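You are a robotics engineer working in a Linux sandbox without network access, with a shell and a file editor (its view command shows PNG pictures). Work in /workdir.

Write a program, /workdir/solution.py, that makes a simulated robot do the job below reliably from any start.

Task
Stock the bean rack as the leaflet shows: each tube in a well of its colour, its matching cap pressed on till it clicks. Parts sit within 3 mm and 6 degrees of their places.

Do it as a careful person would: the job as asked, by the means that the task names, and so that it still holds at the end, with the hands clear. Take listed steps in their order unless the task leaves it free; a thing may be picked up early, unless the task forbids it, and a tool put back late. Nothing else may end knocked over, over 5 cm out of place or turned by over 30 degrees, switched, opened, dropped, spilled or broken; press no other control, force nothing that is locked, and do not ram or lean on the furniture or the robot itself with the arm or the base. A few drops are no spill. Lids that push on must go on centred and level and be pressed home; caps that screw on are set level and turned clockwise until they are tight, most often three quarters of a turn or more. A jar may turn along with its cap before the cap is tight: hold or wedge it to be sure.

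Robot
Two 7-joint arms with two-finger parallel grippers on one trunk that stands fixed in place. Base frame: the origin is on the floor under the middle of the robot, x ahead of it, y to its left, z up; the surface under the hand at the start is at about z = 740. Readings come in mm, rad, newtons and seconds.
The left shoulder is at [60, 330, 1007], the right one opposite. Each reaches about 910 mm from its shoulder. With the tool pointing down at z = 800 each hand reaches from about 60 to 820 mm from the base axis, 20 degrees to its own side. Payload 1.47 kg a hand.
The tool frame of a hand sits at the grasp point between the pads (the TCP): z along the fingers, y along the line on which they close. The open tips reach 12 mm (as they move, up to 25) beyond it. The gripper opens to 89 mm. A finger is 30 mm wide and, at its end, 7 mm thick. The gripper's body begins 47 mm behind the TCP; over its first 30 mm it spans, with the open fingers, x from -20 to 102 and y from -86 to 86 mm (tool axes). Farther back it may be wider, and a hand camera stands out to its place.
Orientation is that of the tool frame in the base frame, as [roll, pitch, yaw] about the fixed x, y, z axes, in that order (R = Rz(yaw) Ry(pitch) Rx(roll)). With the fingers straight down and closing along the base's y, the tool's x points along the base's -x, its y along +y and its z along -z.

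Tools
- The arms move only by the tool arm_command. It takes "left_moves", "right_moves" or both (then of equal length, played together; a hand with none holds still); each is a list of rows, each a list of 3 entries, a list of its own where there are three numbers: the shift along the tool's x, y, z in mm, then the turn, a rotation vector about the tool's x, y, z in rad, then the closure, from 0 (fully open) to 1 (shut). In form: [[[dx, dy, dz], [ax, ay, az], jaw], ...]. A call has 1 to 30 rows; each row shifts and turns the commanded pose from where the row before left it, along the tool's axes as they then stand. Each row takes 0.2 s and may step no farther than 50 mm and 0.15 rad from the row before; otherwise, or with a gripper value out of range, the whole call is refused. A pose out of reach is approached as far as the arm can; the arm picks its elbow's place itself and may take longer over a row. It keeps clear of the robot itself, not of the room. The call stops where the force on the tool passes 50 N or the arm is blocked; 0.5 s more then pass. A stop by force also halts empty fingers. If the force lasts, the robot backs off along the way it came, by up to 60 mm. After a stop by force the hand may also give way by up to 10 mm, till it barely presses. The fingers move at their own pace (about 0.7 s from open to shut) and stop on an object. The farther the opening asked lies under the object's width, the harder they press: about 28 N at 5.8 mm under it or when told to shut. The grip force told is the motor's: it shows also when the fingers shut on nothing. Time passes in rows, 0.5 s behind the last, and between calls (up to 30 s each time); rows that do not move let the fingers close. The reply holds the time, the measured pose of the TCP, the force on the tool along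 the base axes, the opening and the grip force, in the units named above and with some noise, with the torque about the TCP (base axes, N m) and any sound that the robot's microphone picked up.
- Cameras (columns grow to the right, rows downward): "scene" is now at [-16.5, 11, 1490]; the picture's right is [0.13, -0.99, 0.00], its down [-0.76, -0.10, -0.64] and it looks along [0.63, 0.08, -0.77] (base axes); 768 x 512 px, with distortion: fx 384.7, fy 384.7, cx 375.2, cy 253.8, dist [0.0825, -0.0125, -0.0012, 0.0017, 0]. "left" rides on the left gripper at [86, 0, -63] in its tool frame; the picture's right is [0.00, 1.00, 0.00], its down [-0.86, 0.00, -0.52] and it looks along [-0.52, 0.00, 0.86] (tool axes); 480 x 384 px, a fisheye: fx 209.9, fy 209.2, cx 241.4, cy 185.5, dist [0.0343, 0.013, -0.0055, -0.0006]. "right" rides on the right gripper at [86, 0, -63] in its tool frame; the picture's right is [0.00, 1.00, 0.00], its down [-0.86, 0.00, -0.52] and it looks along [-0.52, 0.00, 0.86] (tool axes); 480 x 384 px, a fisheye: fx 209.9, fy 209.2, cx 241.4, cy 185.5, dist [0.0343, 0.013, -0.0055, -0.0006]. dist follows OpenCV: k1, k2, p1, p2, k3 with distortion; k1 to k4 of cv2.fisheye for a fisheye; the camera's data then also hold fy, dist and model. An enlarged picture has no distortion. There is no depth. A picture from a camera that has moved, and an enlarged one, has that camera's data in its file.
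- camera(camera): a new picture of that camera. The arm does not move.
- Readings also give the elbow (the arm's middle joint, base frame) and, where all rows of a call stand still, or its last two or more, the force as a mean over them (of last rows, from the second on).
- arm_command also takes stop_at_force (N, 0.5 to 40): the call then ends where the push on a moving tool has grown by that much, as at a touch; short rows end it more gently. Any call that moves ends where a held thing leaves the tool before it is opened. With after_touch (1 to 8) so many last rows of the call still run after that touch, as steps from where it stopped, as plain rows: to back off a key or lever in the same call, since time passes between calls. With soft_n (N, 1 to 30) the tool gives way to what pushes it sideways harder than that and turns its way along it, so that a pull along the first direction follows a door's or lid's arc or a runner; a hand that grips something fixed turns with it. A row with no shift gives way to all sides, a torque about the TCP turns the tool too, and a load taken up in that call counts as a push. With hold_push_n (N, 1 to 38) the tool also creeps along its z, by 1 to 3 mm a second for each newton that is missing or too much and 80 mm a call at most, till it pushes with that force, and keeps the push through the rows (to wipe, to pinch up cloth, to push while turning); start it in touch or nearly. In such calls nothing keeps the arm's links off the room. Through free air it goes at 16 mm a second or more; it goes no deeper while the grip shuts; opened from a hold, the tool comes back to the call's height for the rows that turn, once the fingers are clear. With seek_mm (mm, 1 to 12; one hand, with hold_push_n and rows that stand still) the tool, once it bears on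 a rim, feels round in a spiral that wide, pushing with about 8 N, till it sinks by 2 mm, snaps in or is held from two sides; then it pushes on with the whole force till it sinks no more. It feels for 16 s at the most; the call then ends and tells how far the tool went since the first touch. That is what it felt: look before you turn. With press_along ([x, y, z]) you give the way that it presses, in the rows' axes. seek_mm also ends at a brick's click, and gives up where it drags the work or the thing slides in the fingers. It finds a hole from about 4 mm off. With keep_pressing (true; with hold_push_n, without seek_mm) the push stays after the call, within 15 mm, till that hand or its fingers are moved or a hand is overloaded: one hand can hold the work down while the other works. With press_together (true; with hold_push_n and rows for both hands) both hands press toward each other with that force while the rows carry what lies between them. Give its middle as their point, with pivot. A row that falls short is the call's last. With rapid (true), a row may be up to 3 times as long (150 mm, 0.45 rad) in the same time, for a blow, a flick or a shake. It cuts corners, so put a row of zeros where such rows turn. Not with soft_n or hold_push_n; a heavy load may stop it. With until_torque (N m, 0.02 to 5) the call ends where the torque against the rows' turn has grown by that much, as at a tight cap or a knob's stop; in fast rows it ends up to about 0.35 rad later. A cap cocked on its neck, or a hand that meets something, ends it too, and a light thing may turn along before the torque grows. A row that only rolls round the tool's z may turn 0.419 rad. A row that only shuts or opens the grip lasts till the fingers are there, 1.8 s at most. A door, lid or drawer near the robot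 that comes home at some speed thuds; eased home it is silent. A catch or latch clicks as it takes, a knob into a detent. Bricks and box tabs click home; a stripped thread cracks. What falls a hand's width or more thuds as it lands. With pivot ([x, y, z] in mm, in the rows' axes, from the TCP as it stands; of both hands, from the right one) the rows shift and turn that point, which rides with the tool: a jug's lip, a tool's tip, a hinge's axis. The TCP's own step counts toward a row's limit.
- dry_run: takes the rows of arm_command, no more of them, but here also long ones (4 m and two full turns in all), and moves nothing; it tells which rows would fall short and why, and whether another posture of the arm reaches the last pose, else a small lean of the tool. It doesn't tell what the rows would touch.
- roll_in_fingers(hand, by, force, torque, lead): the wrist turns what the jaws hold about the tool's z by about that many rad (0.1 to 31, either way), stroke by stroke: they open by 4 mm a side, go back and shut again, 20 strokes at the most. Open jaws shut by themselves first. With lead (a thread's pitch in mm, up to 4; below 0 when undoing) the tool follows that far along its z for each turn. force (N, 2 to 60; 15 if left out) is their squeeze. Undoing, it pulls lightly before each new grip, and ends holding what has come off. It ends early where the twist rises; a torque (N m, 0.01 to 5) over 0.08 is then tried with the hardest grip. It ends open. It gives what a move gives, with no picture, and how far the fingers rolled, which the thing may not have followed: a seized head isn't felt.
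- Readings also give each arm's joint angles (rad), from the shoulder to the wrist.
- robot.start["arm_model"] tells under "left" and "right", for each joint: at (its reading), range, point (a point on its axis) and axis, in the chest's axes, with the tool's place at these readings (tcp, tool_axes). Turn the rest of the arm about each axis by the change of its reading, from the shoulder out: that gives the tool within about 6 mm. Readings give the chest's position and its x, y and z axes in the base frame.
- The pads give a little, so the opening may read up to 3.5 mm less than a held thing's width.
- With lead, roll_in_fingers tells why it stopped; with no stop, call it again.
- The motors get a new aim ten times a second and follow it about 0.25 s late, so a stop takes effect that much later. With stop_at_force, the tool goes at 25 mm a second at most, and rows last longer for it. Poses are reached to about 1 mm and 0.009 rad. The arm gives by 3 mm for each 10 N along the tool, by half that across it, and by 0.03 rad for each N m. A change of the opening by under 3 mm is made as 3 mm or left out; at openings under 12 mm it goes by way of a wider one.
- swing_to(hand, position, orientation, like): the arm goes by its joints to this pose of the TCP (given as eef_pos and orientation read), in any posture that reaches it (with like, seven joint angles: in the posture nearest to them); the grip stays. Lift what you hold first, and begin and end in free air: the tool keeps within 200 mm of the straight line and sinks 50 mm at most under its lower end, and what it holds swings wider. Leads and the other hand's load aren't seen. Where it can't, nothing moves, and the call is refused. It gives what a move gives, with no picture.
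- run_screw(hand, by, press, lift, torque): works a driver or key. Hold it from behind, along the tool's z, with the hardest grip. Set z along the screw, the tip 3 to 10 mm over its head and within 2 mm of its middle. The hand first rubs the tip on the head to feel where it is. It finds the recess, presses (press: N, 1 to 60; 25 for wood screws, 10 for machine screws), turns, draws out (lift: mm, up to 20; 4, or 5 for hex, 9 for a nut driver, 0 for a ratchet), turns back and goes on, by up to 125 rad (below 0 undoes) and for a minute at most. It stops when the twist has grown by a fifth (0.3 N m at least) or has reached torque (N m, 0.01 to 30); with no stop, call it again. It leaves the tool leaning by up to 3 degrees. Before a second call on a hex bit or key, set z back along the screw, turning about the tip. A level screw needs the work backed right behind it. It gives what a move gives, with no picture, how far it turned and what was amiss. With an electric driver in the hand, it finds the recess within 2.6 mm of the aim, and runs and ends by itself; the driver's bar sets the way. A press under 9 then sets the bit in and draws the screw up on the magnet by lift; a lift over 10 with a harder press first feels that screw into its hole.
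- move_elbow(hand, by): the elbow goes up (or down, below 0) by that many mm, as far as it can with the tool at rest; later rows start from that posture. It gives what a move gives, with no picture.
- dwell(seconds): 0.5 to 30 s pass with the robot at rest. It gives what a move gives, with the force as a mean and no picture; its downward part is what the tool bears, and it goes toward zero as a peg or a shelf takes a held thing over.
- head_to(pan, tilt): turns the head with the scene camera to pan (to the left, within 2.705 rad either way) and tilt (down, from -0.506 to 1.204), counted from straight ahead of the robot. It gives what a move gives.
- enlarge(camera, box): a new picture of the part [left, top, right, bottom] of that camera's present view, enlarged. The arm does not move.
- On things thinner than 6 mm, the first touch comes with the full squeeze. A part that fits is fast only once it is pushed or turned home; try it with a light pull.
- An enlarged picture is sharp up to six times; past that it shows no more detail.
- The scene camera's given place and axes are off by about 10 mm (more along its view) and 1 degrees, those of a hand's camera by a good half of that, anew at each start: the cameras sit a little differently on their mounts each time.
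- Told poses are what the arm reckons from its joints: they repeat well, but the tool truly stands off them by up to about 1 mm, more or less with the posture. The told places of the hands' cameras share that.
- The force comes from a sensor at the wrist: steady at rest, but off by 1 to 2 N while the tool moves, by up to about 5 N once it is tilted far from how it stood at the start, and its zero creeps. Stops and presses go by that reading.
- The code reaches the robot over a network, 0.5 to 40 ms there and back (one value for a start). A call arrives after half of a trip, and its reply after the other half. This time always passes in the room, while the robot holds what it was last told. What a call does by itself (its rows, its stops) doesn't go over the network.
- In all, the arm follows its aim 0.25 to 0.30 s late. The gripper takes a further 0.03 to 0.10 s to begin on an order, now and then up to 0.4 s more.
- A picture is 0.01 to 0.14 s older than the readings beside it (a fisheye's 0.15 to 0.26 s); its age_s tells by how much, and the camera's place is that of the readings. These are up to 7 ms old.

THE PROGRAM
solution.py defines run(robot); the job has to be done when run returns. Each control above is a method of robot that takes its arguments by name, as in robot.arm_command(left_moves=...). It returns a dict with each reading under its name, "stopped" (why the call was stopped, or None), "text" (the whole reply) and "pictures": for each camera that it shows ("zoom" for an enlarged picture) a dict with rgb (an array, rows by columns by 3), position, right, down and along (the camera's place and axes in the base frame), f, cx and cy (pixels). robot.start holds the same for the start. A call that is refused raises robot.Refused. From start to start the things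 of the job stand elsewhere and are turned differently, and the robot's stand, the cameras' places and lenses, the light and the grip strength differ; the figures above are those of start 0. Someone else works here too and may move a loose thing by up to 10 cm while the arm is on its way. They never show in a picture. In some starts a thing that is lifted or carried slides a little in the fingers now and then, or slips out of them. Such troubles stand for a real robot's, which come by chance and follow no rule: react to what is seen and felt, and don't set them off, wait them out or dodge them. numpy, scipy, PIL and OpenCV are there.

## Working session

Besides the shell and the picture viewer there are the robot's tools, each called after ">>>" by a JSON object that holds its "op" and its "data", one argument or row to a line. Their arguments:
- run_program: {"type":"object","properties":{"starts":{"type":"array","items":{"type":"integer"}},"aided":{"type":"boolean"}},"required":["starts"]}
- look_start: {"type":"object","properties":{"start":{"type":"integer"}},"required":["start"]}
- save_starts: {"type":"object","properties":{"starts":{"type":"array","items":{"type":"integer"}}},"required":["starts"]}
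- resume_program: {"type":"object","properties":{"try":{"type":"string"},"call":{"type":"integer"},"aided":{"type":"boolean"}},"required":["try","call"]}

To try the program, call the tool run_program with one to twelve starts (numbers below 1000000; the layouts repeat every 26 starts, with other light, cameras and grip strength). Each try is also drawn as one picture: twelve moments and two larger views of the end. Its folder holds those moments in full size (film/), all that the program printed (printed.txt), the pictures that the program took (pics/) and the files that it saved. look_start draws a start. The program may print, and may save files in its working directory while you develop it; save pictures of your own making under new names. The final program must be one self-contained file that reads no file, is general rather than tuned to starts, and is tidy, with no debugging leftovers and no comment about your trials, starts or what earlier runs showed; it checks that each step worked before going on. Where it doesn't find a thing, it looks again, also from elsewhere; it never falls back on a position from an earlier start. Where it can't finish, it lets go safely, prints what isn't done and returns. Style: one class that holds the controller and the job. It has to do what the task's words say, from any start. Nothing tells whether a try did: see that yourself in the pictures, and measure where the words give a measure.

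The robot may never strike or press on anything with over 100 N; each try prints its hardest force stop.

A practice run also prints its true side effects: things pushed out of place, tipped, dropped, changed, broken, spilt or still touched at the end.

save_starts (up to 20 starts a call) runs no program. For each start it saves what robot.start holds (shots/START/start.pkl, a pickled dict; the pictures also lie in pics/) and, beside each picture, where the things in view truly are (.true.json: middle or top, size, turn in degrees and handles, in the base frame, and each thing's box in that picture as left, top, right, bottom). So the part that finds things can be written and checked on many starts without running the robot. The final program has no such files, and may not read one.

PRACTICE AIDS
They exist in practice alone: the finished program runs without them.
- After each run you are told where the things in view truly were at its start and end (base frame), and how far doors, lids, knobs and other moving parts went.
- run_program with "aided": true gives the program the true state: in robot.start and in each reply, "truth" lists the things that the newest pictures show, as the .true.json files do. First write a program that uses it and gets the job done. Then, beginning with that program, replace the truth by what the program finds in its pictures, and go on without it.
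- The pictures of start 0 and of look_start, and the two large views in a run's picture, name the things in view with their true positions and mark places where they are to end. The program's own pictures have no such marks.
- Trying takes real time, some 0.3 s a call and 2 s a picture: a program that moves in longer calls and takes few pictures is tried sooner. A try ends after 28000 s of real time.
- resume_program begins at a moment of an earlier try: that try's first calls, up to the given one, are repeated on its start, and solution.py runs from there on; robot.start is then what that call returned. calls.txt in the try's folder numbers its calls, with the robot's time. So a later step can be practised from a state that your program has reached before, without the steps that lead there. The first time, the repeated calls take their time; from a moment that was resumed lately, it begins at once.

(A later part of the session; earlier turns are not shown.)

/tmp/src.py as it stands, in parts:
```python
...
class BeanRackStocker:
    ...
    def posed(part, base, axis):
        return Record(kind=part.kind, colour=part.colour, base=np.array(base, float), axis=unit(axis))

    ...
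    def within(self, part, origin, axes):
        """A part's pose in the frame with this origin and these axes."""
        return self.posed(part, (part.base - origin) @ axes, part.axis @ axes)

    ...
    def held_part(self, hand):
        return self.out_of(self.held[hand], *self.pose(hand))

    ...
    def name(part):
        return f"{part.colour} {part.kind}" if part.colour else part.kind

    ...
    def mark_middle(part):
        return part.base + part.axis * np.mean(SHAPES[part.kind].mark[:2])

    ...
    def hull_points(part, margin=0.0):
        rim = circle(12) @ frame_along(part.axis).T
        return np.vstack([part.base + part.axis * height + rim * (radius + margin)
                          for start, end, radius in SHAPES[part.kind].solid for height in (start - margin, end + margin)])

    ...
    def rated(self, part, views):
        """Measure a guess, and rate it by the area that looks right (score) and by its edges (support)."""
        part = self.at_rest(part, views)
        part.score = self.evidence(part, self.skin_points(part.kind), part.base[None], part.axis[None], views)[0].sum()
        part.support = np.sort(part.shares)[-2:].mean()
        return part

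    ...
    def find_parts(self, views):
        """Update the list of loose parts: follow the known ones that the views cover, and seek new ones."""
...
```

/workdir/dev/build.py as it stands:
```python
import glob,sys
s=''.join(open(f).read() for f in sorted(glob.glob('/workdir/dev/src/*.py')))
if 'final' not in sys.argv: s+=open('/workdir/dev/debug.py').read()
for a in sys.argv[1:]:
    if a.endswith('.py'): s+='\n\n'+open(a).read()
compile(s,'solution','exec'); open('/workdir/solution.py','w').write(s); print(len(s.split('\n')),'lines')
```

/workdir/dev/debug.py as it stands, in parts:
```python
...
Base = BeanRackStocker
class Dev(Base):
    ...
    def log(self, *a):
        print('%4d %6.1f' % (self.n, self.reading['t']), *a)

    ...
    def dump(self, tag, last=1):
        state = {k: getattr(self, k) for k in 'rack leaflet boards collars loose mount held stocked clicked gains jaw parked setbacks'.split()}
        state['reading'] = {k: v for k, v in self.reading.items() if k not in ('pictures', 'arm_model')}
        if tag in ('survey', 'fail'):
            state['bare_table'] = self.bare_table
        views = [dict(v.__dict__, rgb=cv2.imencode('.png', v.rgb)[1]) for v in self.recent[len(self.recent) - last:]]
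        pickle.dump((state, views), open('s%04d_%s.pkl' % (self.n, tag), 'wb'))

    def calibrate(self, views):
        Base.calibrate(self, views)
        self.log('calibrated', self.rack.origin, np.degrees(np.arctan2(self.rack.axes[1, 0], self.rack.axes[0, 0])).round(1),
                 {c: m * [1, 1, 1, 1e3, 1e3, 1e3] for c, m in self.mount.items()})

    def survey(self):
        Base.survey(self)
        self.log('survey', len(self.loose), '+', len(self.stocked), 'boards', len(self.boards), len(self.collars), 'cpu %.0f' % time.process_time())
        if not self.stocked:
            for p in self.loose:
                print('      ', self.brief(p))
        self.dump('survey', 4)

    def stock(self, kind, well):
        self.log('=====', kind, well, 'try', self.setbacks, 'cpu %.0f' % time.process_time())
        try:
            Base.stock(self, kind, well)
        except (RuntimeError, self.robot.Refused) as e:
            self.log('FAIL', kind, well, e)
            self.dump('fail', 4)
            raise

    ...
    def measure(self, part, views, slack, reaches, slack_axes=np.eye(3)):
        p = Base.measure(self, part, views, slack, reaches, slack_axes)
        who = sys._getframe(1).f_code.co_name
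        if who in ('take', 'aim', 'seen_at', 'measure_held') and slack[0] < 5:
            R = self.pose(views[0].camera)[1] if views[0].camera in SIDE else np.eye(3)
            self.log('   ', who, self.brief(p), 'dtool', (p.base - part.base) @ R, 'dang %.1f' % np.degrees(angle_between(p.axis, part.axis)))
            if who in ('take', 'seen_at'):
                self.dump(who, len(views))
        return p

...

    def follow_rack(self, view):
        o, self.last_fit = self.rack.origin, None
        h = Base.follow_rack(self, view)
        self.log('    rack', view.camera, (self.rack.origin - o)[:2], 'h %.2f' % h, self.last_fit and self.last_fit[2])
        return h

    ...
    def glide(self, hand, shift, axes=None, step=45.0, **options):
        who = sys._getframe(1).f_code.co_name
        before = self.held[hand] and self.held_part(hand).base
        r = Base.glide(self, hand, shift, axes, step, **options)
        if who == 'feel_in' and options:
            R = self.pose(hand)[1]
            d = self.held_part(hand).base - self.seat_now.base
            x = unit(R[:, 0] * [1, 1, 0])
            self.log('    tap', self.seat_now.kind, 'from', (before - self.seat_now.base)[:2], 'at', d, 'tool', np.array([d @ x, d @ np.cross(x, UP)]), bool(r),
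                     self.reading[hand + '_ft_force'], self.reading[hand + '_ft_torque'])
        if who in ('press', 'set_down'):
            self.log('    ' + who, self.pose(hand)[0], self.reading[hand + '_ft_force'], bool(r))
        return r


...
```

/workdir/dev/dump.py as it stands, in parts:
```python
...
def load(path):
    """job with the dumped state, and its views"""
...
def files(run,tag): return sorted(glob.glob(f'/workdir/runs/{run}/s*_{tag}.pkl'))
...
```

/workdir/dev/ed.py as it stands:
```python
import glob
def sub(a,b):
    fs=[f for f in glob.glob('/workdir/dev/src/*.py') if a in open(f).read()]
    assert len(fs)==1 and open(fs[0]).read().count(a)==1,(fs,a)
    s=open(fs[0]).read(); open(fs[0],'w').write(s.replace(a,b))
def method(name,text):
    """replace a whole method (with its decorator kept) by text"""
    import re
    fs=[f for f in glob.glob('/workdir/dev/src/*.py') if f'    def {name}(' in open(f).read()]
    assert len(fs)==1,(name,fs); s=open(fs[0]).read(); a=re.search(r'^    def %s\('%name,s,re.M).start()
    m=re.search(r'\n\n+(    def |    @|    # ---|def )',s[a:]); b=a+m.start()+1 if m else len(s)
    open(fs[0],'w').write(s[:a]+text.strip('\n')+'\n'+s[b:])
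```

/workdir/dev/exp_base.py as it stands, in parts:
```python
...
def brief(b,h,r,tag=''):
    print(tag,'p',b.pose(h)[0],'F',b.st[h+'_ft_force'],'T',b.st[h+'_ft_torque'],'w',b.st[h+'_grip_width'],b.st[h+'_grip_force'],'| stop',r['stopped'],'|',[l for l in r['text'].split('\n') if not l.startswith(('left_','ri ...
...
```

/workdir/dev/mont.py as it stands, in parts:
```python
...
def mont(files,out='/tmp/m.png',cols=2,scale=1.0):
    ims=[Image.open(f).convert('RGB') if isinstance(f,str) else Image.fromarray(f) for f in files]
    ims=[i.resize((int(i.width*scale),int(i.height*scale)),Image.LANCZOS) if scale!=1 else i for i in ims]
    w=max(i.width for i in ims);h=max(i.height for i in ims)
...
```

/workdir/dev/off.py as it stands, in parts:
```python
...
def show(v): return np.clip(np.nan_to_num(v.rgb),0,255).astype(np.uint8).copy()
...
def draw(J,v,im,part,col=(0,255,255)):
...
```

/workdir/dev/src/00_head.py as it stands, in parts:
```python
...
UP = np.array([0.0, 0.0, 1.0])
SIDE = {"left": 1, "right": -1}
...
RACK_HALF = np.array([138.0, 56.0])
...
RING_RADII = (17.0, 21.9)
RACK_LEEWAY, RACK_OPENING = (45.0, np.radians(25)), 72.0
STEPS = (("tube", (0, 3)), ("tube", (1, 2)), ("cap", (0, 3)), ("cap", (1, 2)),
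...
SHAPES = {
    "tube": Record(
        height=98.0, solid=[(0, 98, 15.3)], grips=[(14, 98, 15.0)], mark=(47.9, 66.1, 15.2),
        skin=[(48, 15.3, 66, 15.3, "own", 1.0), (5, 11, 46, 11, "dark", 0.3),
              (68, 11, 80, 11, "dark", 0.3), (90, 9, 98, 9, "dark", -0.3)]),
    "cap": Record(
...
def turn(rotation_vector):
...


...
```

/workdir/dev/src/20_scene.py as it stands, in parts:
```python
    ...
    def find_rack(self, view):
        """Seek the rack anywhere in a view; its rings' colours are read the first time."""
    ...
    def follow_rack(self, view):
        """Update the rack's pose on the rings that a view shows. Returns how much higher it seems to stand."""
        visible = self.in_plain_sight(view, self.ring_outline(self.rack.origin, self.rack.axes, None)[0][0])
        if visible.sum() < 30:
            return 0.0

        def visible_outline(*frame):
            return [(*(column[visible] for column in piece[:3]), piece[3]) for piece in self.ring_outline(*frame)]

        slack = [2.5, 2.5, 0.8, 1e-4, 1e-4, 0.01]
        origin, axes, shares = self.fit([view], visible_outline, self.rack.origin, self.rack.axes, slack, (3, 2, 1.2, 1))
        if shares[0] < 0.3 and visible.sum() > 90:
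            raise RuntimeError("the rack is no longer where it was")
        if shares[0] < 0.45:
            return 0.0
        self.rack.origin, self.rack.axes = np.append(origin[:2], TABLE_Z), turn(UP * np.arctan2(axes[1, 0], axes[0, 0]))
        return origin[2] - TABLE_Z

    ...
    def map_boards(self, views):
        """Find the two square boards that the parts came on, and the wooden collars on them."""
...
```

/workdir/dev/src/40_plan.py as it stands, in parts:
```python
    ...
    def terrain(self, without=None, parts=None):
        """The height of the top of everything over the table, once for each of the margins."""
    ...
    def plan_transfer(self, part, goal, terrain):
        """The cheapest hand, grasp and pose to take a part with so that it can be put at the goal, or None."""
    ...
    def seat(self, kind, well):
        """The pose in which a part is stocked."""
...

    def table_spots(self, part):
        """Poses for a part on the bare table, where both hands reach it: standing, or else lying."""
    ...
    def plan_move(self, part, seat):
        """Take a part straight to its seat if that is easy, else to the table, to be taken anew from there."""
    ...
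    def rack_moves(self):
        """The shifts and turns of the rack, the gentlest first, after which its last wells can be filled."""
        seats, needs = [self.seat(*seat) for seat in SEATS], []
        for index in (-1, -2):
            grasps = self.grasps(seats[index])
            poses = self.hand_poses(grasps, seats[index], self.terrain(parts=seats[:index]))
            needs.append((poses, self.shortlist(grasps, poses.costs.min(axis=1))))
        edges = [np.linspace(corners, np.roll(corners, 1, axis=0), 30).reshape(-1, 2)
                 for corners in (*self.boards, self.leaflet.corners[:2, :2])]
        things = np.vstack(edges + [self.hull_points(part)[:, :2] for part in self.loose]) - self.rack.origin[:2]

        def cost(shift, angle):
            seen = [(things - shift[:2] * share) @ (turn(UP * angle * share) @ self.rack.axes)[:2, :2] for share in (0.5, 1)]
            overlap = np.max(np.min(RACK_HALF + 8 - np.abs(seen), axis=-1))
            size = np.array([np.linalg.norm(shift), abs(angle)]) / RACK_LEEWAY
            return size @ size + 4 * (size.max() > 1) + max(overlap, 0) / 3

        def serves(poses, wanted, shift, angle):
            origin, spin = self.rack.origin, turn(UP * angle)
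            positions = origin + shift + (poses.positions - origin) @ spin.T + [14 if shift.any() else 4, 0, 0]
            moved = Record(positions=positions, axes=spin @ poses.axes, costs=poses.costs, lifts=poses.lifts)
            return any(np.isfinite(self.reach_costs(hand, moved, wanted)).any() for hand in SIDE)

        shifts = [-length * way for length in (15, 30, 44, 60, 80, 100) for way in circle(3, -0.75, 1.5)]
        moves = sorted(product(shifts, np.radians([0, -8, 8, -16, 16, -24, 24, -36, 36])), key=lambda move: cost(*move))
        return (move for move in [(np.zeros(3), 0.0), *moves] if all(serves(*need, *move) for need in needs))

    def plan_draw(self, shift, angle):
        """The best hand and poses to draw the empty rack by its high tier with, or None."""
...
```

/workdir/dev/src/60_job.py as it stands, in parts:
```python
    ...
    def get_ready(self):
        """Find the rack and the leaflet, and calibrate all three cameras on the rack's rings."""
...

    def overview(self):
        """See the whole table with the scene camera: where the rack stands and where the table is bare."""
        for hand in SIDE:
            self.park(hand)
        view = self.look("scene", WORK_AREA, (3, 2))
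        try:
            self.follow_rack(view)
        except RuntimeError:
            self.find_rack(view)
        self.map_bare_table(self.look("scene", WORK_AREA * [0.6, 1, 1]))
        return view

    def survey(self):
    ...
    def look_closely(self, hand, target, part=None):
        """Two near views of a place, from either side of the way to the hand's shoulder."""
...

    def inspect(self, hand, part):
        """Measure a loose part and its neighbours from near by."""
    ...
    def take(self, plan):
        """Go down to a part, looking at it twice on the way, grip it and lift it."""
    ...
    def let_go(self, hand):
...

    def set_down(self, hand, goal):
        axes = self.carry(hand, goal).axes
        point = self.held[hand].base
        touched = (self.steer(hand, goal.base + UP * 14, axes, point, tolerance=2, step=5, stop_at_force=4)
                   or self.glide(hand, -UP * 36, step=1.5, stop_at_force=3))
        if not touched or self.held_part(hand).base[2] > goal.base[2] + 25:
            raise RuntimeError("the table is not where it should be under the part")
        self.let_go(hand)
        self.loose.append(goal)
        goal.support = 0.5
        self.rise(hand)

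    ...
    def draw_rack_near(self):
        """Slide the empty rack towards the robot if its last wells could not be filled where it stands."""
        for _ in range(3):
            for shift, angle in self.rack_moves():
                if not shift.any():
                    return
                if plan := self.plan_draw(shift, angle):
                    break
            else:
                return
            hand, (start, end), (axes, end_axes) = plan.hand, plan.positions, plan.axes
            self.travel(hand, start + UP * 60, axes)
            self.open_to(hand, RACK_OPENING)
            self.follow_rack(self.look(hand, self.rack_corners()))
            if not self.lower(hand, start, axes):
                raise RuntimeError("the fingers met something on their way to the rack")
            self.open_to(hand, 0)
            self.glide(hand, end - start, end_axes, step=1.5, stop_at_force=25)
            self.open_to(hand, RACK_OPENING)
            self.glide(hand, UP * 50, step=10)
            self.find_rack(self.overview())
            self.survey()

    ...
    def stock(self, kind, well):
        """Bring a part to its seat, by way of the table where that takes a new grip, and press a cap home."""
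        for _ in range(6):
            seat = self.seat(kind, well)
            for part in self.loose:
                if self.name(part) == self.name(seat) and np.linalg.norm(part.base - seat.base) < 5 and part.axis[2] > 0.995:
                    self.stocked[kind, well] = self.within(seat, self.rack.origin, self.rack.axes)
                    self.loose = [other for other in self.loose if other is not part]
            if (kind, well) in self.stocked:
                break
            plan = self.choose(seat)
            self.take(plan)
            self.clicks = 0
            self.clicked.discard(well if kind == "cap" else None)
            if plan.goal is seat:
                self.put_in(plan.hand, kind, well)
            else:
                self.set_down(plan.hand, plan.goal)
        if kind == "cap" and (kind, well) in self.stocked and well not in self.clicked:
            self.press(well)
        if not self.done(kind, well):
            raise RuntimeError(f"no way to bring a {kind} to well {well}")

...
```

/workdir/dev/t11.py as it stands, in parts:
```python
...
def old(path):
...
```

```bash
cd /workdir/dev && python3 - <<'EOF'
from ed import *
sub('''            self.clicked.discard(well if kind == "cap" else None)
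''','')
sub('''        self.let_go(hand)
        self.stocked[kind, well] = self.within(self.seat(kind, well), self.rack.origin, self.rack.axes)
''','''        self.let_go(hand)
        self.stocked[kind, well] = self.within(self.seat(kind, well), self.rack.origin, self.rack.axes)
        self.clicked.discard(well)
''')
sub('''    def follow_rack(self, view):''','''    def follow_rack(self, view, least_share=0.3):''')
sub('''        if shares[0] < 0.3 and visible.sum() > 90:''','''        if shares[0] < least_share and visible.sum() > 90:''')
sub('''            self.follow_rack(view)
        except RuntimeError:
            self.find_rack(view)''','''            self.follow_rack(view, 0.5)
        except RuntimeError:
            self.find_rack(view)''')
sub('''            self.find_rack(self.overview())
            self.survey()''','''            self.survey()''')
s=open('debug.py').read()
s=s.replace('''    def calibrate(self, views):
        Base.calibrate(self, views)''','''    def overview(self):
        v = Base.overview(self)
        self.dump('overview', 2)
        return v

    def rack_moves(self):
        for m in Base.rack_moves(self):
            self.log('rack move', m[0], np.degrees(m[1]), 'at', self.rack.origin, np.degrees(np.arctan2(self.rack.axes[1, 0], self.rack.axes[0, 0])).round(1))
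            yield m

    def calibrate(self, views):
        Base.calibrate(self, views)''')
s=s.replace("def follow_rack(self, view):","def follow_rack(self, view, *a):").replace("Base.follow_rack(self, view)","Base.follow_rack(self, view, *a)")
s=s.replace("('take', 'aim', 'seen_at', 'measure_held')","('sight', 'aim', 'seen_at', 'measure_held')").replace("('take', 'seen_at')","('sight', 'seen_at')")
s=s.replace("if who in ('press', 'set_down'):","if who in ('press', 'set_down', 'draw_rack_near'):")
s=s.replace("except (RuntimeError, self.robot.Refused) as e:\n            self.log('FAIL', kind, well, e)","except Exception as e:\n            self.log('FAIL', kind, well, e)\n            if not isinstance(e, RuntimeError):\n                traceback.print_exc(file=sys.stdout)")
s=s.replace("'cpu %.0f' % time.process_time())","'cpu %.0f rss %d' % (time.process_time(), resource.getrusage(resource.RUSAGE_SELF).ru_maxrss / 1024))")
open('debug.py','w').write(s)
EOF
cat > t15.py <<'EOF'
from t11 import *
import resource
rss=lambda: resource.getrusage(resource.RUSAGE_SELF).ru_maxrss//1024
print('base',rss())
for run in ('013_start3','013_start9','012_start11','012_start0'):
    J,V=old(files(run,'survey')[0]); print(run,'load',rss())
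    t=time.time(); m=next(J.rack_moves(),None); print(m[0],np.degrees(m[1]),'%.1fs'%(time.time()-t),rss())
    if m[0].any():
        p=J.plan_draw(*m); print(p and (p.hand,p.cost,(p.positions[0]-J.rack.origin)@J.rack.axes))
J.map_boards(V); print('boards',rss())
J.loose=[]; J.find_parts(V[:2]); J.find_parts(V[2:]); print('find',rss(),len(J.loose))
for p in J.loose:
    w=[w for w in range(9) if J.rack.colours.get(w)==p.colour][0] if p.colour else {'mister':4,'funnel':8}[p.kind]
    t=time.time(); pl=J.plan_move(p,J.seat(p.kind,w)); print(J.name(p),pl and (pl.hand,round(pl.cost,1),pl.goal.base.round()),'%.1fs'%(time.time()-t),rss())
EOF
python3 t15.py
```

```text
base 91
013_start3 load 151
[-13.16   7.19  -0.  ] -36.0 2.3s 202
('left', np.float64(0.9235671419128422), array([-27.  ,  28.  ,  54.71]))
013_start9 load 203
[0. 0. 0.] 0.0 1.0s 206
012_start11 load 234
[0. 0. 0.] 0.0 1.0s 234
012_start0 load 234
[0. 0. 0.] 0.0 1.1s 234
boards 263
find 263 16
red cap ('right', np.float64(1.1), array([624.,  -4., 854.])) 0.9s 286
blue cap ('right', np.float64(1.0), array([571.,   3., 854.])) 0.9s 289
red cap ('right', np.float64(0.9), array([624.,  -4., 854.])) 0.9s 289
blue cap ('right', np.float64(1.2), array([571.,   3., 854.])) 0.8s 289
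green cap ('right', np.float64(2.0), array([420., -90., 740.])) 0.7s 289
green cap ('right', np.float64(0.9), array([517.,  11., 854.])) 0.9s 289
red cap ('right', np.float64(1.0), array([624.,  -4., 854.])) 0.9s 289
funnel ('right', np.float64(0.3), array([445.,  78., 750.])) 1.1s 289
mister ('left', np.float64(0.6), array([466., -90., 755.])) 1.2s 293
green tube ('left', np.float64(0.3), array([469., -90., 755.])) 1.0s 293
red tube ('left', np.float64(2.8), array([469., -90., 755.])) 1.1s 293
red tube ('right', np.float64(5.2), array([420., -90., 740.])) 0.4s 293
red tube ('left', np.float64(0.0), array([624.,  -4., 768.])) 1.2s 293
blue tube ('left', np.float64(0.0), array([571.,   3., 768.])) 1.2s 293
green tube ('left', np.float64(0.0), array([517.,  11., 768.])) 1.4s 293
blue tube ('left', np.float64(0.6), array([469., -90., 755.])) 1.0s 293
```

```bash
cd /workdir/dev && cat > t16.py <<'EOF'
from t11 import *
J,V=old(files('013_start3','survey')[0])
print(J.rack.origin,np.degrees(np.arctan2(J.rack.axes[1,0],J.rack.axes[0,0])))
edges = [np.linspace(corners, np.roll(corners, 1, axis=0), 30).reshape(-1, 2) for corners in (*J.boards, J.leaflet.corners[:2, :2])]
things = np.vstack(edges + [J.hull_points(part)[:, :2] for part in J.loose]) - J.rack.origin[:2]
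for m in islice(J.rack_moves(),14):
    shift,angle=m
    seen = [(things - shift[:2] * share) @ (turn(UP * angle * share) @ J.rack.axes)[:2, :2] for share in (0.5, 1)]
    print(shift,np.degrees(angle).round(),np.max(np.min(RACK_HALF + 8 - np.abs(seen), axis=-1)).round(1))
EOF
python3 t16.py
```

```text
[687.57  11.26 740.  ] -2.618108007929971
[-13.16   7.19  -0.  ] -36.0 -18.5
[-15.  -0.  -0.] -36.0 -13.0
[-13.16  -7.19  -0.  ] -36.0 -8.6
[-30.  -0.  -0.] -36.0 -5.1
[-26.33  14.38  -0.  ] -36.0 -17.4
[-52.65  28.77  -0.  ] -24.0 -2.9
[-60.  -0.  -0.] -24.0 -17.8
[-38.61  21.09  -0.  ] -36.0 -16.4
[-44.  -0.  -0.] -36.0 -7.3
[-52.65 -28.77  -0.  ] -24.0 1.1
[-26.33 -14.38  -0.  ] -36.0 3.8
[-52.65  28.77  -0.  ] -36.0 -15.3
[-60.  -0.  -0.] -36.0 -15.8
[-70.21  38.35  -0.  ] -24.0 -0.5
```

```bash
cd /workdir/dev && python3 - <<'EOF'
from ed import *
sub('(45.0, np.radians(25)), 72.0','(46.0, np.radians(28)), 72.0')
sub('for length in (15, 30, 44, 60, 80, 100)','for length in (15, 30, 45, 60, 80, 100)')
sub('np.radians([0, -8, 8, -16, 16, -24, 24, -36, 36])','np.radians([0, -9, 9, -18, 18, -27, 27, -38, 38])')
EOF
python3 t16.py | head -5; cat > exp2.py <<'EOF'
class Exp(Dev):
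    def run(self):
        s = int(os.getcwd().split('start')[-1])
        if s != 30:
            return Base.run(self)
        self.get_ready(); self.survey()
        for name in ('red cap', 'blue cap', 'funnel', 'green cap'):
            try:
                self.flip_test(name)
            except Exception:
                traceback.print_exc(file=sys.stdout)
                self.survey()
        self.survey()

    def flip_test(self, name):
        cap = [p for p in self.loose if self.name(p) == name and p.axis[2] > .99 and p.base[0] > 400][0]
        cap = self.inspect('right', cap)
        for k in range(2):
            spots = self.table_spots(cap)
            goal = spots[3] if k == 0 else self.posed(cap, spots[0].base + UP * SHAPES[cap.kind].height, -UP)
            plan = self.plan_transfer(cap, goal, self.terrain(without=cap))
            self.take(plan); self.set_down(plan.hand, goal)
            views = self.look_closely(plan.hand, self.mark_middle(goal), goal); self.dump('flip', 2)
            seen = self.rated(goal, views); self.log('flip', k, self.brief(seen))
            self.loose[-1] = cap = seen
            if name == 'green cap':
                break


Dev = Exp
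EOF
python3 build.py exp2.py
```

```text
[687.57  11.26 740.  ] -2.618108007929971
[-30.  -0.  -0.] -27.0 -16.8
[-39.49  21.57  -0.  ] -27.0 -7.7
[-45.  -0.  -0.] -27.0 -18.8
[-39.49 -21.57  -0.  ] -27.0 -4.2
1882 lines
```

>>> {"op": "run_program", "data": {
  "starts": [3,6,11,12,30,9],
  "aided": true
}}

```text
start 3: the program ran to its end; ended at 1739 s after 1523 calls; force stops 0; side effects: none; picture: runs/014_start3/film.png
truly, at the start (base frame, mm): tube rack middle [688.0, 11.0, 763.0], turned -3.0 degrees; bean tube middle [617.0, 212.0, 799.0], turned 116.0 degrees; bean tube middle [745.0, 368.0, 799.0], turned 25.0 degrees; bean tube middle [681.0, 482.0, 755.0], turned -179.0 degrees; bean tube middle [779.0, 108.0, 755.0], turned 36.0 degrees; bean tube middle [764.0, 201.0, 799.0], turned 77.0 degrees; bean tube middle [527.0, 412.0, 755.0], turned 91.0 degrees; bean tube middle [748.0, 262.0, 799.0], turned 180.0 degrees; dosing funnel middle [560.0, -249.0, 763.0], turned -26.0 degrees; bean mister middle [628.0, 299.0, 796.0], turned 38.0 degrees; tube cap middle [809.0, -172.0, 758.0], turned -131.0 degrees; tube cap middle [727.0, -155.0, 758.0], turned -84.0 degrees; tube cap middle [710.0, -332.0, 758.0], turned -90.0 degrees; tube cap middle [592.0, -377.0, 753.0], turned 177.0 degrees; tube cap middle [640.0, -151.0, 758.0], turned -2.0 degrees; tube cap middle [772.0, -334.0, 758.0], turned 39.0 degrees
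truly, at the end (base frame, mm): tube rack middle [658.0, 21.0, 763.0], turned -25.0 degrees; bean tube middle [597.0, 81.0, 817.0], turned 98.0 degrees; bean tube middle [646.0, 58.0, 817.0], turned -4.0 degrees; bean tube middle [598.0, 19.0, 799.0], turned -20.0 degrees; bean tube middle [647.0, -4.0, 799.0], turned -124.0 degrees; bean tube middle [694.0, 34.0, 817.0], turned 30.0 degrees; bean tube middle [744.0, 12.0, 817.0], turned 28.0 degrees; bean tube middle [695.0, -27.0, 799.0], turned 77.0 degrees; dosing funnel middle [743.0, -51.0, 773.0], turned -46.0 degrees; bean mister middle [549.0, 42.0, 796.0], turned 39.0 degrees; tube cap middle [647.0, -4.0, 844.0], turned 169.0 degrees; tube cap middle [695.0, -27.0, 844.0], turned -100.0 degrees; tube cap middle [598.0, 19.0, 844.0], turned -62.0 degrees; tube cap middle [597.0, 81.0, 862.0], turned -165.0 degrees; tube cap middle [694.0, 34.0, 862.0], turned 40.0 degrees; tube cap middle [744.0, 12.0, 862.0], turned 51.0 degrees

start 6: the program ran to its end; ended at 1373 s after 1296 calls; force stops 0; side effects: none; picture: runs/014_start6/film.png
truly, at the start (base frame, mm): tube rack middle [551.0, 62.0, 763.0], turned 179.0 degrees; bean tube middle [736.0, 535.0, 755.0], turned -6.0 degrees; bean tube middle [784.0, 305.0, 755.0], turned -91.0 degrees; bean tube middle [509.0, 450.0, 799.0], turned -34.0 degrees; bean tube middle [562.0, 359.0, 799.0], turned -60.0 degrees; bean tube middle [563.0, 539.0, 755.0], turned 1.0 degrees; bean tube middle [610.0, 287.0, 799.0], turned 27.0 degrees; bean tube middle [643.0, 373.0, 799.0], turned 86.0 degrees; dosing funnel middle [466.0, -200.0, 760.0], turned 81.0 degrees; bean mister middle [502.0, 329.0, 796.0], turned -27.0 degrees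; tube cap middle [711.0, -229.0, 758.0], turned -14.0 degrees; tube cap middle [627.0, -146.0, 758.0], turned 171.0 degrees; tube cap middle [593.0, -295.0, 758.0], turned -101.0 degrees; tube cap middle [545.0, -122.0, 758.0], turned 13.0 degrees; tube cap middle [714.0, -302.0, 758.0], turned -85.0 degrees; tube cap middle [680.0, -103.0, 758.0], turned 6.0 degrees
truly, at the end (base frame, mm): tube rack middle [551.0, 62.0, 763.0], turned 179.0 degrees; bean tube middle [552.0, 90.0, 799.0], turned -173.0 degrees; bean tube middle [498.0, 91.0, 799.0], turned -25.0 degrees; bean tube middle [524.0, 35.0, 817.0], turned -85.0 degrees; bean tube middle [632.0, 32.0, 817.0], turned -91.0 degrees; bean tube middle [605.0, 89.0, 799.0], turned 1.0 degrees; bean tube middle [470.0, 35.0, 817.0], turned -1.0 degrees; bean tube middle [578.0, 34.0, 817.0], turned 56.0 degrees; dosing funnel middle [444.0, 91.0, 773.0], turned 57.0 degrees; bean mister middle [659.0, 88.0, 796.0], turned -19.0 degrees; tube cap middle [552.0, 90.0, 844.0], turned -18.0 degrees; tube cap middle [498.0, 91.0, 844.0], turned -159.0 degrees; tube cap middle [524.0, 35.0, 862.0], turned -87.0 degrees; tube cap middle [632.0, 32.0, 862.0], turned 87.0 degrees; tube cap middle [605.0, 89.0, 844.0], turned 35.0 degrees; tube cap middle [470.0, 35.0, 862.0], turned 32.0 degrees

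start 11: the program ran to its end; ended at 1749 s after 1586 calls; force stops 0; side effects: none; picture: runs/014_start11/film.png
truly, at the start (base frame, mm): tube rack middle [706.0, 34.0, 763.0], turned -92.0 degrees; bean tube middle [684.0, 482.0, 755.0], turned -179.0 degrees; bean tube middle [767.0, 477.0, 755.0], turned -180.0 degrees; bean tube middle [766.0, 331.0, 799.0], turned -127.0 degrees; bean tube middle [686.0, 345.0, 799.0], turned 7.0 degrees; bean tube middle [672.0, 274.0, 799.0], turned 98.0 degrees; bean tube middle [568.0, 210.0, 799.0], turned -127.0 degrees; bean tube middle [607.0, 319.0, 799.0], turned 115.0 degrees; dosing funnel middle [494.0, -233.0, 763.0], turned -136.0 degrees; bean mister middle [498.0, 377.0, 755.0], turned -89.0 degrees; tube cap middle [758.0, -259.0, 758.0], turned 93.0 degrees; tube cap middle [676.0, -142.0, 756.0], turned 97.0 degrees; tube cap middle [660.0, -332.0, 758.0], turned -90.0 degrees; tube cap middle [682.0, -262.0, 758.0], turned -65.0 degrees; tube cap middle [730.0, -332.0, 758.0], turned -90.0 degrees; tube cap middle [730.0, -188.0, 758.0], turned -90.0 degrees
truly, at the end (base frame, mm): tube rack middle [706.0, 34.0, 763.0], turned -92.0 degrees; bean tube middle [732.0, -48.0, 817.0], turned -79.0 degrees; bean tube middle [677.0, -19.0, 799.0], turned 86.0 degrees; bean tube middle [734.0, 6.0, 817.0], turned 161.0 degrees; bean tube middle [737.0, 113.0, 817.0], turned -37.0 degrees; bean tube middle [680.0, 89.0, 799.0], turned 74.0 degrees; bean tube middle [678.0, 35.0, 799.0], turned 90.0 degrees; bean tube middle [735.0, 60.0, 817.0], turned 43.0 degrees; dosing funnel middle [676.0, -73.0, 773.0], turned -73.0 degrees; bean mister middle [682.0, 142.0, 796.0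], turned 82.0 degrees; tube cap middle [678.0, 35.0, 844.0], turned 153.0 degrees; tube cap middle [677.0, -19.0, 844.0], turned -129.0 degrees; tube cap middle [734.0, 6.0, 862.0], turned -31.0 degrees; tube cap middle [737.0, 113.0, 862.0], turned 72.0 degrees; tube cap middle [680.0, 89.0, 844.0], turned -40.0 degrees; tube cap middle [732.0, -48.0, 862.0], turned -45.0 degrees

start 12: the program ran to its end; ended at 1901 s after 1782 calls; force stops 0; side effects: none; picture: runs/014_start12/film.png
truly, at the start (base frame, mm): tube rack middle [684.0, -12.0, 763.0], turned -166.0 degrees; bean tube middle [803.0, 128.0, 755.0], turned -1.0 degrees; bean tube middle [818.0, 482.0, 755.0], turned -1.0 degrees; bean tube middle [655.0, 349.0, 799.0], turned 157.0 degrees; bean tube middle [761.0, 269.0, 799.0], turned -50.0 degrees; bean tube middle [725.0, 415.0, 799.0], turned -50.0 degrees; bean tube middle [533.0, 336.0, 755.0], turned 89.0 degrees; bean tube middle [884.0, 345.0, 755.0], turned -89.0 degrees; dosing funnel middle [632.0, -269.0, 773.0], turned 137.0 degrees; bean mister middle [607.0, 235.0, 796.0], turned 113.0 degrees; tube cap middle [722.0, -259.0, 758.0], turned 44.0 degrees; tube cap middle [704.0, -157.0, 758.0], turned -124.0 degrees; tube cap middle [712.0, -381.0, 755.0], turned -16.0 degrees; tube cap middle [598.0, -362.0, 755.0], turned -104.0 degrees; tube cap middle [829.0, -347.0, 755.0], turned -114.0 degrees; tube cap middle [642.0, -142.0, 755.0], turned 57.0 degrees
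truly, at the end (base frame, mm): tube rack middle [684.0, -12.0, 763.0], turned -166.0 degrees; bean tube middle [677.0, 16.0, 799.0], turned -110.0 degrees; bean tube middle [717.0, -33.0, 817.0], turned 109.0 degrees; bean tube middle [665.0, -45.0, 817.0], turned 154.0 degrees; bean tube middle [769.0, -19.0, 817.0], turned -83.0 degrees; bean tube middle [730.0, 28.0, 799.0], turned -99.0 degrees; bean tube middle [612.0, -58.0, 817.0], turned -132.0 degrees; bean tube middle [625.0, 3.0, 799.0], turned 55.0 degrees; dosing funnel middle [573.0, -10.0, 773.0], turned 104.0 degrees; bean mister middle [782.0, 42.0, 796.0], turned -178.0 degrees; tube cap middle [677.0, 16.0, 844.0], turned 89.0 degrees; tube cap middle [625.0, 3.0, 844.0], turned -109.0 degrees; tube cap middle [665.0, -45.0, 862.0], turned 122.0 degrees; tube cap middle [769.0, -19.0, 862.0], turned 156.0 degrees; tube cap middle [730.0, 28.0, 844.0], turned 132.0 degrees; tube cap middle [612.0, -58.0, 862.0], turned 105.0 degrees

start 30: the program ran to its end; ended at 660 s after 572 calls; force stops 0; side effects: none; picture: runs/014_start30/film.png
truly, at the start (base frame, mm): tube rack middle [573.0, 0.0, 763.0], turned -179.0 degrees; bean tube middle [550.0, 247.0, 799.0], turned 135.0 degrees; bean tube middle [593.0, 62.0, 781.0], turned 77.0 degrees; bean tube middle [530.0, 319.0, 799.0], turned -113.0 degrees; bean tube middle [710.0, 177.0, 799.0], turned 83.0 degrees; bean tube middle [645.0, 272.0, 799.0], turned 139.0 degrees; bean tube middle [711.0, 118.0, 799.0], turned -141.0 degrees; bean tube middle [778.0, 234.0, 755.0], turned 88.0 degrees; dosing funnel middle [452.0, -344.0, 763.0], turned 2.0 degrees; bean mister middle [450.0, 218.0, 755.0], turned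 91.0 degrees; tube cap middle [682.0, -373.0, 758.0], turned -94.0 degrees; tube cap middle [589.0, -247.0, 755.0], turned 11.0 degrees; tube cap middle [589.0, -443.0, 758.0], turned -154.0 degrees; tube cap middle [520.0, -478.0, 756.0], turned 156.0 degrees; tube cap middle [531.0, -246.0, 756.0], turned 69.0 degrees; tube cap middle [687.0, -267.0, 758.0], turned 128.0 degrees
truly, at the end (base frame, mm): tube rack middle [573.0, 0.0, 763.0], turned -179.0 degrees; bean tube middle [550.0, 247.0, 799.0], turned 135.0 degrees; bean tube middle [593.0, 62.0, 781.0], turned 77.0 degrees; bean tube middle [530.0, 319.0, 799.0], turned -113.0 degrees; bean tube middle [710.0, 177.0, 799.0], turned 83.0 degrees; bean tube middle [645.0, 272.0, 799.0], turned 139.0 degrees; bean tube middle [711.0, 118.0, 799.0], turned -141.0 degrees; bean tube middle [778.0, 234.0, 755.0], turned 88.0 degrees; dosing funnel middle [346.0, 108.0, 760.0], turned -85.0 degrees; bean mister middle [450.0, 218.0, 755.0], turned 91.0 degrees; tube cap middle [682.0, -373.0, 758.0], turned -94.0 degrees; tube cap middle [589.0, -247.0, 755.0], turned 11.0 degrees; tube cap middle [589.0, -443.0, 758.0], turned -154.0 degrees; tube cap middle [520.0, -478.0, 756.0], turned 156.0 degrees; tube cap middle [531.0, -246.0, 756.0], turned 69.0 degrees; tube cap middle [348.0, 1.0, 749.0], turned -57.0 degrees

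start 9: the program ran to its end; ended at 1563 s after 1436 calls; force stops 0; side effects: none; picture: runs/014_start9/film.png
truly, at the start (base frame, mm): tube rack middle [608.0, -34.0, 763.0], turned -9.0 degrees; bean tube middle [572.0, 258.0, 799.0], turned 114.0 degrees; bean tube middle [492.0, 378.0, 755.0], turned -97.0 degrees; bean tube middle [597.0, 330.0, 799.0], turned -94.0 degrees; bean tube middle [681.0, 157.0, 799.0], turned -36.0 degrees; bean tube middle [603.0, 157.0, 799.0], turned -26.0 degrees; bean tube middle [848.0, 417.0, 755.0], turned 174.0 degrees; bean tube middle [640.0, 427.0, 755.0], turned -1.0 degrees; dosing funnel middle [591.0, -295.0, 773.0], turned 61.0 degrees; bean mister middle [754.0, 146.0, 796.0], turned 169.0 degrees; tube cap middle [759.0, -324.0, 758.0], turned 95.0 degrees; tube cap middle [615.0, -210.0, 758.0], turned -13.0 degrees; tube cap middle [648.0, -428.0, 755.0], turned -68.0 degrees; tube cap middle [667.0, -348.0, 758.0], turned -24.0 degrees; tube cap middle [729.0, -400.0, 758.0], turned -105.0 degrees; tube cap middle [763.0, -199.0, 755.0], turned 4.0 degrees
truly, at the end (base frame, mm): tube rack middle [609.0, -34.0, 763.0], turned -9.0 degrees; bean tube middle [534.0, 6.0, 817.0], turned 95.0 degrees; bean tube middle [587.0, -2.0, 817.0], turned 177.0 degrees; bean tube middle [640.0, -11.0, 817.0], turned -127.0 degrees; bean tube middle [693.0, -19.0, 817.0], turned -53.0 degrees; bean tube middle [551.0, -53.0, 799.0], turned -103.0 degrees; bean tube middle [848.0, 417.0, 755.0], turned 174.0 degrees; bean tube middle [658.0, -71.0, 799.0], turned -154.0 degrees; dosing funnel middle [711.0, -79.0, 773.0], turned -1.0 degrees; bean mister middle [498.0, -45.0, 796.0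], turned -177.0 degrees; tube cap middle [693.0, -19.0, 862.0], turned 140.0 degrees; tube cap middle [658.0, -71.0, 844.0], turned 46.0 degrees; tube cap middle [640.0, -11.0, 862.0], turned 24.0 degrees; tube cap middle [534.0, 6.0, 862.0], turned -12.0 degrees; tube cap middle [551.0, -53.0, 844.0], turned -151.0 degrees; tube cap middle [763.0, -199.0, 755.0], turned 4.0 degrees
```

```bash
cd /workdir/runs && rm -rf 014_*/pics; for s in 3 6 11 12 9 30; do echo "--- $s"; grep -E "FAIL|SLID|END|Setback|Not done|stocked\.|rack move|draw_rack|flip|Error" 014_start$s/out.txt | cut -c1-230 | uniq | head -24; done
```

```text
--- 3
  99   69.9 rack move [-30.  -0.  -0.] -18.0 at [687.59  11.13 740.  ] -2.6
 108  119.0     draw_rack_near [670.4  41.4 793.2] [4.0, 0.9, 0.1] False
 110  122.4     draw_rack_near [668.1  37.2 843.6] [-0.4, 0.1, -0.1] False
 146  146.1 rack move [-13.16   7.19  -0.  ] -18.0 at [664.77  14.62 740.  ] -16.5
 155  190.0     draw_rack_near [668.3  46.6 792.2] [1.1, -0.4, 0.5] False
 157  192.7     draw_rack_near [667.7  45.1 844.1] [-0.5, 0.3, 0.0] False
 193  219.5 rack move [0. 0. 0.] 0.0 at [657.92  21.23 740.  ] -25.5
 567  658.4 FAIL cap 3 the red cap is no longer where it was
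Setback: the red cap is no longer where it was
1011 1149.3 FAIL tube 7 the blue tube is no longer where it was
Setback: the blue tube is no longer where it was
The rack is stocked.
1523 1739.1 END cpu 281 rss 412
--- 6
  99   67.6 rack move [0. 0. 0.] 0.0 at [551.06  62.21 740.  ] 179.2
 752  783.3 FAIL tube 7 no free way for the arm
Setback: no free way for the arm
 867  918.6     SLID from blue tube [497.6  91.2 874.8] t0.2 err[ 0.4  0.3 18.8] tt1 to blue tube [498.3  91.5 855.5] t0.5 err[ 1.3  0.9 -0.5] tt1
1172 1234.2 FAIL funnel 8 the funnel is no longer where it was
Setback: the funnel is no longer where it was
The rack is stocked.
1296 1372.5 END cpu 184 rss 404
--- 11
  99   66.0 rack move [0. 0. 0.] 0.0 at [706.23  34.06 740.  ] -92.2
 352  366.5     SLID from red cap [737.4 113.4 893.5] t0.2 err[-0.6 -1.7 -0. ] tt0 to red cap [737.3 114.1 891.2] t11.6 err[ 0.5  0.3 -2.5] tt0
 365  373.7     SLID from red cap [735.2 113.1 890.6] t0.8 err[ 0.1  1.1 -2.9] tt12 to red cap [735.6 114.5 894. ] t17.6 err[-0.7  0.2  0.1] tt12
 365  373.7 FAIL cap 0 the red cap cannot be put down as it is held
Setback: the red cap cannot be put down as it is held
1413 1559.9 FAIL mister 4 the mister is no longer where it was
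Setback: the mister is no longer where it was
The rack is stocked.
1585 1749.1 END cpu 213 rss 408
--- 12
  99   67.5 rack move [0. 0. 0.] 0.0 at [684.47 -11.33 740.  ] -165.8
 180  166.8 FAIL tube 3 the red tube is no longer where it was
Setback: the red tube is no longer where it was
 612  661.4     SLID from red cap [430.4  -0.2 875.1] t0.2 err[-1.6 -0.1 -0.4] tt6 to red cap [431.6   0.3 875.7] t4.2 err[-0.9 -0.   0.1] tt6
1029 1095.2     SLID from blue tube [479.1   0.4 889.9] t89.9 err[1.1 0.3 3. ] tt94 to blue tube [478.3  -0.1 888.9] t93.9 err[ 0.4 -0.2 -1.5] tt94
1139 1216.8 FAIL cap 5 the green cap is no longer where it was
Setback: the green cap is no longer where it was
1195 1275.1 FAIL cap 5 the green cap is no longer where it was
Setback: the green cap is no longer where it was
1251 1337.2 FAIL cap 5 the green cap is no longer where it was
Setback: the green cap is no longer where it was
1307 1400.0 FAIL cap 5 the green cap is no longer where it was
Setback: the green cap is no longer where it was
1363 1458.5 FAIL cap 5 the green cap is no longer where it was
Setback: the green cap is no longer where it was
1428 1531.0     SLID from green cap [429.6   0.1 875. ] t0.3 err[-1.4  0.2  0.5] tt1 to green cap [432.5  -2.  874.6] t13.5 err[ 0.1 -0.6 -0.2] tt1
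The rack is stocked.
1782 1900.7 END cpu 312 rss 412
--- 9
  99   66.3 rack move [0. 0. 0.] 0.0 at [608.86 -34.48 740.  ] -9.4
 706  724.4 FAIL tube 6 no room to take a red tube
Setback: no room to take a red tube
 741  748.6 FAIL tube 6 no room to take a red tube
Setback: no room to take a red tube
 776  791.1 FAIL tube 6 no room to take a red tube
Setback: no room to take a red tube
 811  833.8 FAIL tube 6 no room to take a red tube
Setback: no room to take a red tube
 846  877.9 FAIL tube 6 no room to take a red tube
Setback: no room to take a red tube
 881  920.3 FAIL tube 6 no room to take a red tube
Setback: no room to take a red tube
 961 1035.5 FAIL cap 5 no room to take a green cap
Setback: no room to take a green cap
1256 1352.7 FAIL tube 6 no room to take a red tube
Setback: no room to take a red tube
1290 1378.2 FAIL tube 6 no room to take a red tube
Setback: no room to take a red tube
1325 1418.9 FAIL tube 6 no room to take a red tube
Setback: no room to take a red tube
1360 1458.5 FAIL tube 6 no room to take a red tube
Setback: no room to take a red tube
1395 1498.1 FAIL tube 6 no room to take a red tube
--- 30
 142  146.8 flip 0 red cap [351.9  -9.  758. ] t90.0 sh[0.83 0.72] err[ 0.1 -0.5  0. ] tt90
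 176  189.3 flip 1 red cap [347.9   1.2 757. ] t180.0 sh[1. 1.] err[-0.1  0.2 -0.5] tt180
 221  243.4 flip 0 blue cap [ 348.5 -117.2  758. ] t90.0 sh[0.52 0.72]
 252  287.8 flip 1 blue cap [ 352.4 -109.2  757. ] t180.0 sh[0.95 1.  ]
 295  347.5 flip 0 funnel [340.   82.6 758.2] t90.0 sh[0.41 0.23] err[-0.1  1.6 -1.8] tt75
 311  368.2     SLID from funnel [340.  109.9 920.8] t179.8 err[-1.  -1.1 -0.2] tt166 to funnel [337.  106.9 917.6] t165.1 err[ 0.2  0.  -2.6] tt166
    self.flip_test(name)
  File "solution.py", line 1873, in flip_test
    raise RuntimeError(f"the {self.name(goal)} cannot be put down as it is held")
RuntimeError: the funnel cannot be put down as it is held
    self.flip_test(name)
  File "solution.py", line 1873, in flip_test
AttributeError: 'NoneType' object has no attribute 'grasp'
 571  659.6 END cpu 168 rss 430
```

```bash
cd /workdir/runs && for s in 3 6 11 12; do echo "--- $s"; grep -B4 "FAIL.*no longer" 014_start$s/out.txt | grep -v "=====\|rack " | cut -c1-200 | head -24; done
```

```text
--- 3
 560  649.2 inspect right red cap [ 771.9 -333.5  750. ] t0.0 sh[0.81 0.79] err[-0.1  0.5  0.5] tt0 moved [-0.5 -0.2  0. ] 11
 560  649.2 take right cost 3.5 lean 20 tilt 20 grade 4 lift 39 base [-12.9   0.   28.3] -> [744.  10. 854.] [0. 0. 1.]
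 564  656.0     sight red cap [ 770.6 -333.2  750. ] t0.0 sh[0.71] err[-1.4  0.8  0.5] tt0 dtool [-1.26 -0.36 -0.45] dang 0.0
 567  658.4     sight red cap [ 770.6 -333.2  750. ] t0.0 sh[0.] dtool [0. 0. 0.] dang 0.0
 567  658.4 FAIL cap 3 the red cap is no longer where it was
--
1007 1142.5 inspect left blue tube [747.9 262.8 750. ] t0.0 sh[0.69 0.7 ] err[-0.1  0.8  0. ] tt0 moved [-0.6  0.2  0. ] 6
1007 1142.5 take left cost 4.9 lean 20 tilt 20 grade 4 lift 39 base [-23.9   0.   88.1] -> [694. -27. 750.] [0. 0. 1.]
1011 1149.3     sight blue tube [747.1 263.1 750. ] t0.0 sh[0.34] err[-0.9  1.1  0. ] tt0 dtool [-0.77 -0.24 -0.29] dang 0.0
1011 1149.3 FAIL tube 7 the blue tube is no longer where it was
--- 6
1167 1223.1 inspect left funnel [ 490.4 -200.1  753.3] t82.8 sh[0.67 0.41] err[ 1.6 -0.9 -3.8] tt75 moved [ 1.2 -2.4 -4.9] 1
1167 1223.1 take right cost 5.1 lean 55 tilt 31 grade 4 lift 39 base [-29.4   0.   42.8] -> [320.   0. 740.] [0. 0. 1.]
1172 1234.2     sight funnel [ 489.  -199.3  753.3] t82.8 sh[0.38] err[ 0.2 -0.  -3.9] tt75 dtool [ 1.15  0.91 -0.79] dang 0.1
1172 1234.2 FAIL funnel 8 the funnel is no longer where it was
--- 11
1405 1551.3 inspect left mister [543.4 377.9 755.2] t90.0 sh[0.97 0.98] err[-0.6  0.2  0.2] tt90 moved [-0.6 -2.1  0. ] 2
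1405 1551.3 take left cost 0.3 lean -90 tilt 0 grade 4 lift 39 base [38.5  0.  18.8] -> [ 456. -100.  755.] [-1.  0.  0.]
1409 1556.8     sight mister [543.3 377.3 755.2] t90.0 sh[0.94] err[-0.7 -0.5  0.2] tt90 dtool [-0.08  0.63 -0.03] dang 0.0
1413 1559.9     sight mister [543.4 376.8 755.2] t90.0 sh[0.05] dtool [ 0.12  0.44 -0.  ] dang 0.0
1413 1559.9 FAIL mister 4 the mister is no longer where it was
--- 12
 173  159.1 inspect left red tube [582.  335.2 755.3] t90.0 sh[0.98 0.97] err[-0.  -0.2  0.3] tt90 moved [ 0.7 -0.1 -0. ] 15
 173  159.1 take left cost 0.0 lean -90 tilt 0 grade 4 lift 39 base [84.   0.  18.8] -> [479.   0. 755.] [-1.  0.  0.]
 177  164.7     sight red tube [582.2 335.7 755.3] t90.0 sh[0.97] err[0.2 0.2 0.3] tt90 dtool [ 0.24 -0.48  0.03] dang 0.0
 180  166.8     sight red tube [582.2 335.7 755.3] t90.0 sh[0.] dtool [0. 0. 0.] dang 0.0
 180  166.8 FAIL tube 3 the red tube is no longer where it was
--
1131 1207.3 inspect right green cap [ 826.  -348.   747.3] t24.1 sh[0.98 0.98] err[ 0.5 -0.9  0.1] tt25 moved [-0.5 -1.   0.2] 5
1131 1207.3 take right cost 5.1 lean 45 tilt 21 grade 4 lift 39 base [-16.    0.   28.9] -> [430.   0. 740.] [0. 0. 1.]
1135 1212.9     sight green cap [ 825.9 -348.2  747.4] t24.1 sh[0.71] err[ 0.4 -1.2  0.1] tt25 dtool [-0.08  0.22 -0.06] dang 0.0
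1139 1216.8     sight green cap [ 826.2 -348.1  747.4] t24.1 sh[0.33] err[ 0.6 -1.   0.1] tt25 dtool [ 0.23 -0.13  0.07] dang 0.0
1139 1216.8 FAIL cap 5 the green cap is no longer where it was
--
1187 1265.5 inspect right green cap [ 826.1 -348.   747.3] t24.0 sh[0.97 0.98] err[ 0.6 -1.   0.1] tt25 moved [-0.1 -1.   0.2] 5
1187 1265.5 take right cost 5.4 lean 45 tilt 21 grade 4 lift 39 base [-16.    0.   28.9] -> [430.   0. 740.] [0. 0. 1.]
1191 1272.0     sight green cap [ 826.  -348.5  747.4] t24.0 sh[0.71] err[ 0.5 -1.5  0.1] tt25 dtool [-0.1   0.47 -0.08] dang 0.0
1195 1275.1     sight green cap [ 826.1 -348.2  747.4] t24.0 sh[0.33] err[ 0.5 -1.2  0.1] tt25 dtool [ 0.06 -0.3   0.01] dang 0.0
1195 1275.1 FAIL cap 5 the green cap is no longer where it was
--
1243 1326.9 inspect right green cap [ 826.1 -347.9  747.3] t24.0 sh[0.98 0.97] err[ 0.6 -0.8  0.1] tt25 moved [-0.  -0.8  0.1] 5
1243 1326.9 take right cost 5.3 lean 45 tilt 21 grade 4 lift 39 base [-16.    0.   28.9] -> [430.   0. 740.] [0. 0. 1.]
1247 1332.7     sight green cap [ 825.9 -348.3  747.3] t24.0 sh[0.69] err[ 0.3 -1.2  0.1] tt25 dtool [-0.25  0.35 -0.13] dang 0.0
1251 1337.2     sight green cap [ 826.2 -348.4  747.3] t24.0 sh[0.33] err[ 0.6 -1.4  0.1] tt25 dtool [0.3  0.19 0.11] dang 0.0
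1251 1337.2 FAIL cap 5 the green cap is no longer where it was
--
```

```bash
cd /workdir/dev && cat > v11.py <<'EOF'
from dump import *
ims=[]
for a in sys.argv[1:]:
    run,n,tag=a.split(':'); J,V=load(f'/workdir/runs/{run}/s{int(n):04d}_{tag}.pkl')
    for v in V:
        im=show(v)
        for p in J.loose+[J.held_part(h) for h in SIDE if J.held[h]]: draw(J,v,im,p)
        ims.append(cv2.resize(im,(480,480*im.shape[0]//im.shape[1])))
mont(ims,cols=4)
EOF
python3 v11.py 014_start3:1011:sight 014_start12:1139:sight 014_start6:1172:sight 014_start12:1135:sight 014_start6:1167:inspect 014_start11:352:slid
```

```text
(no output)
```

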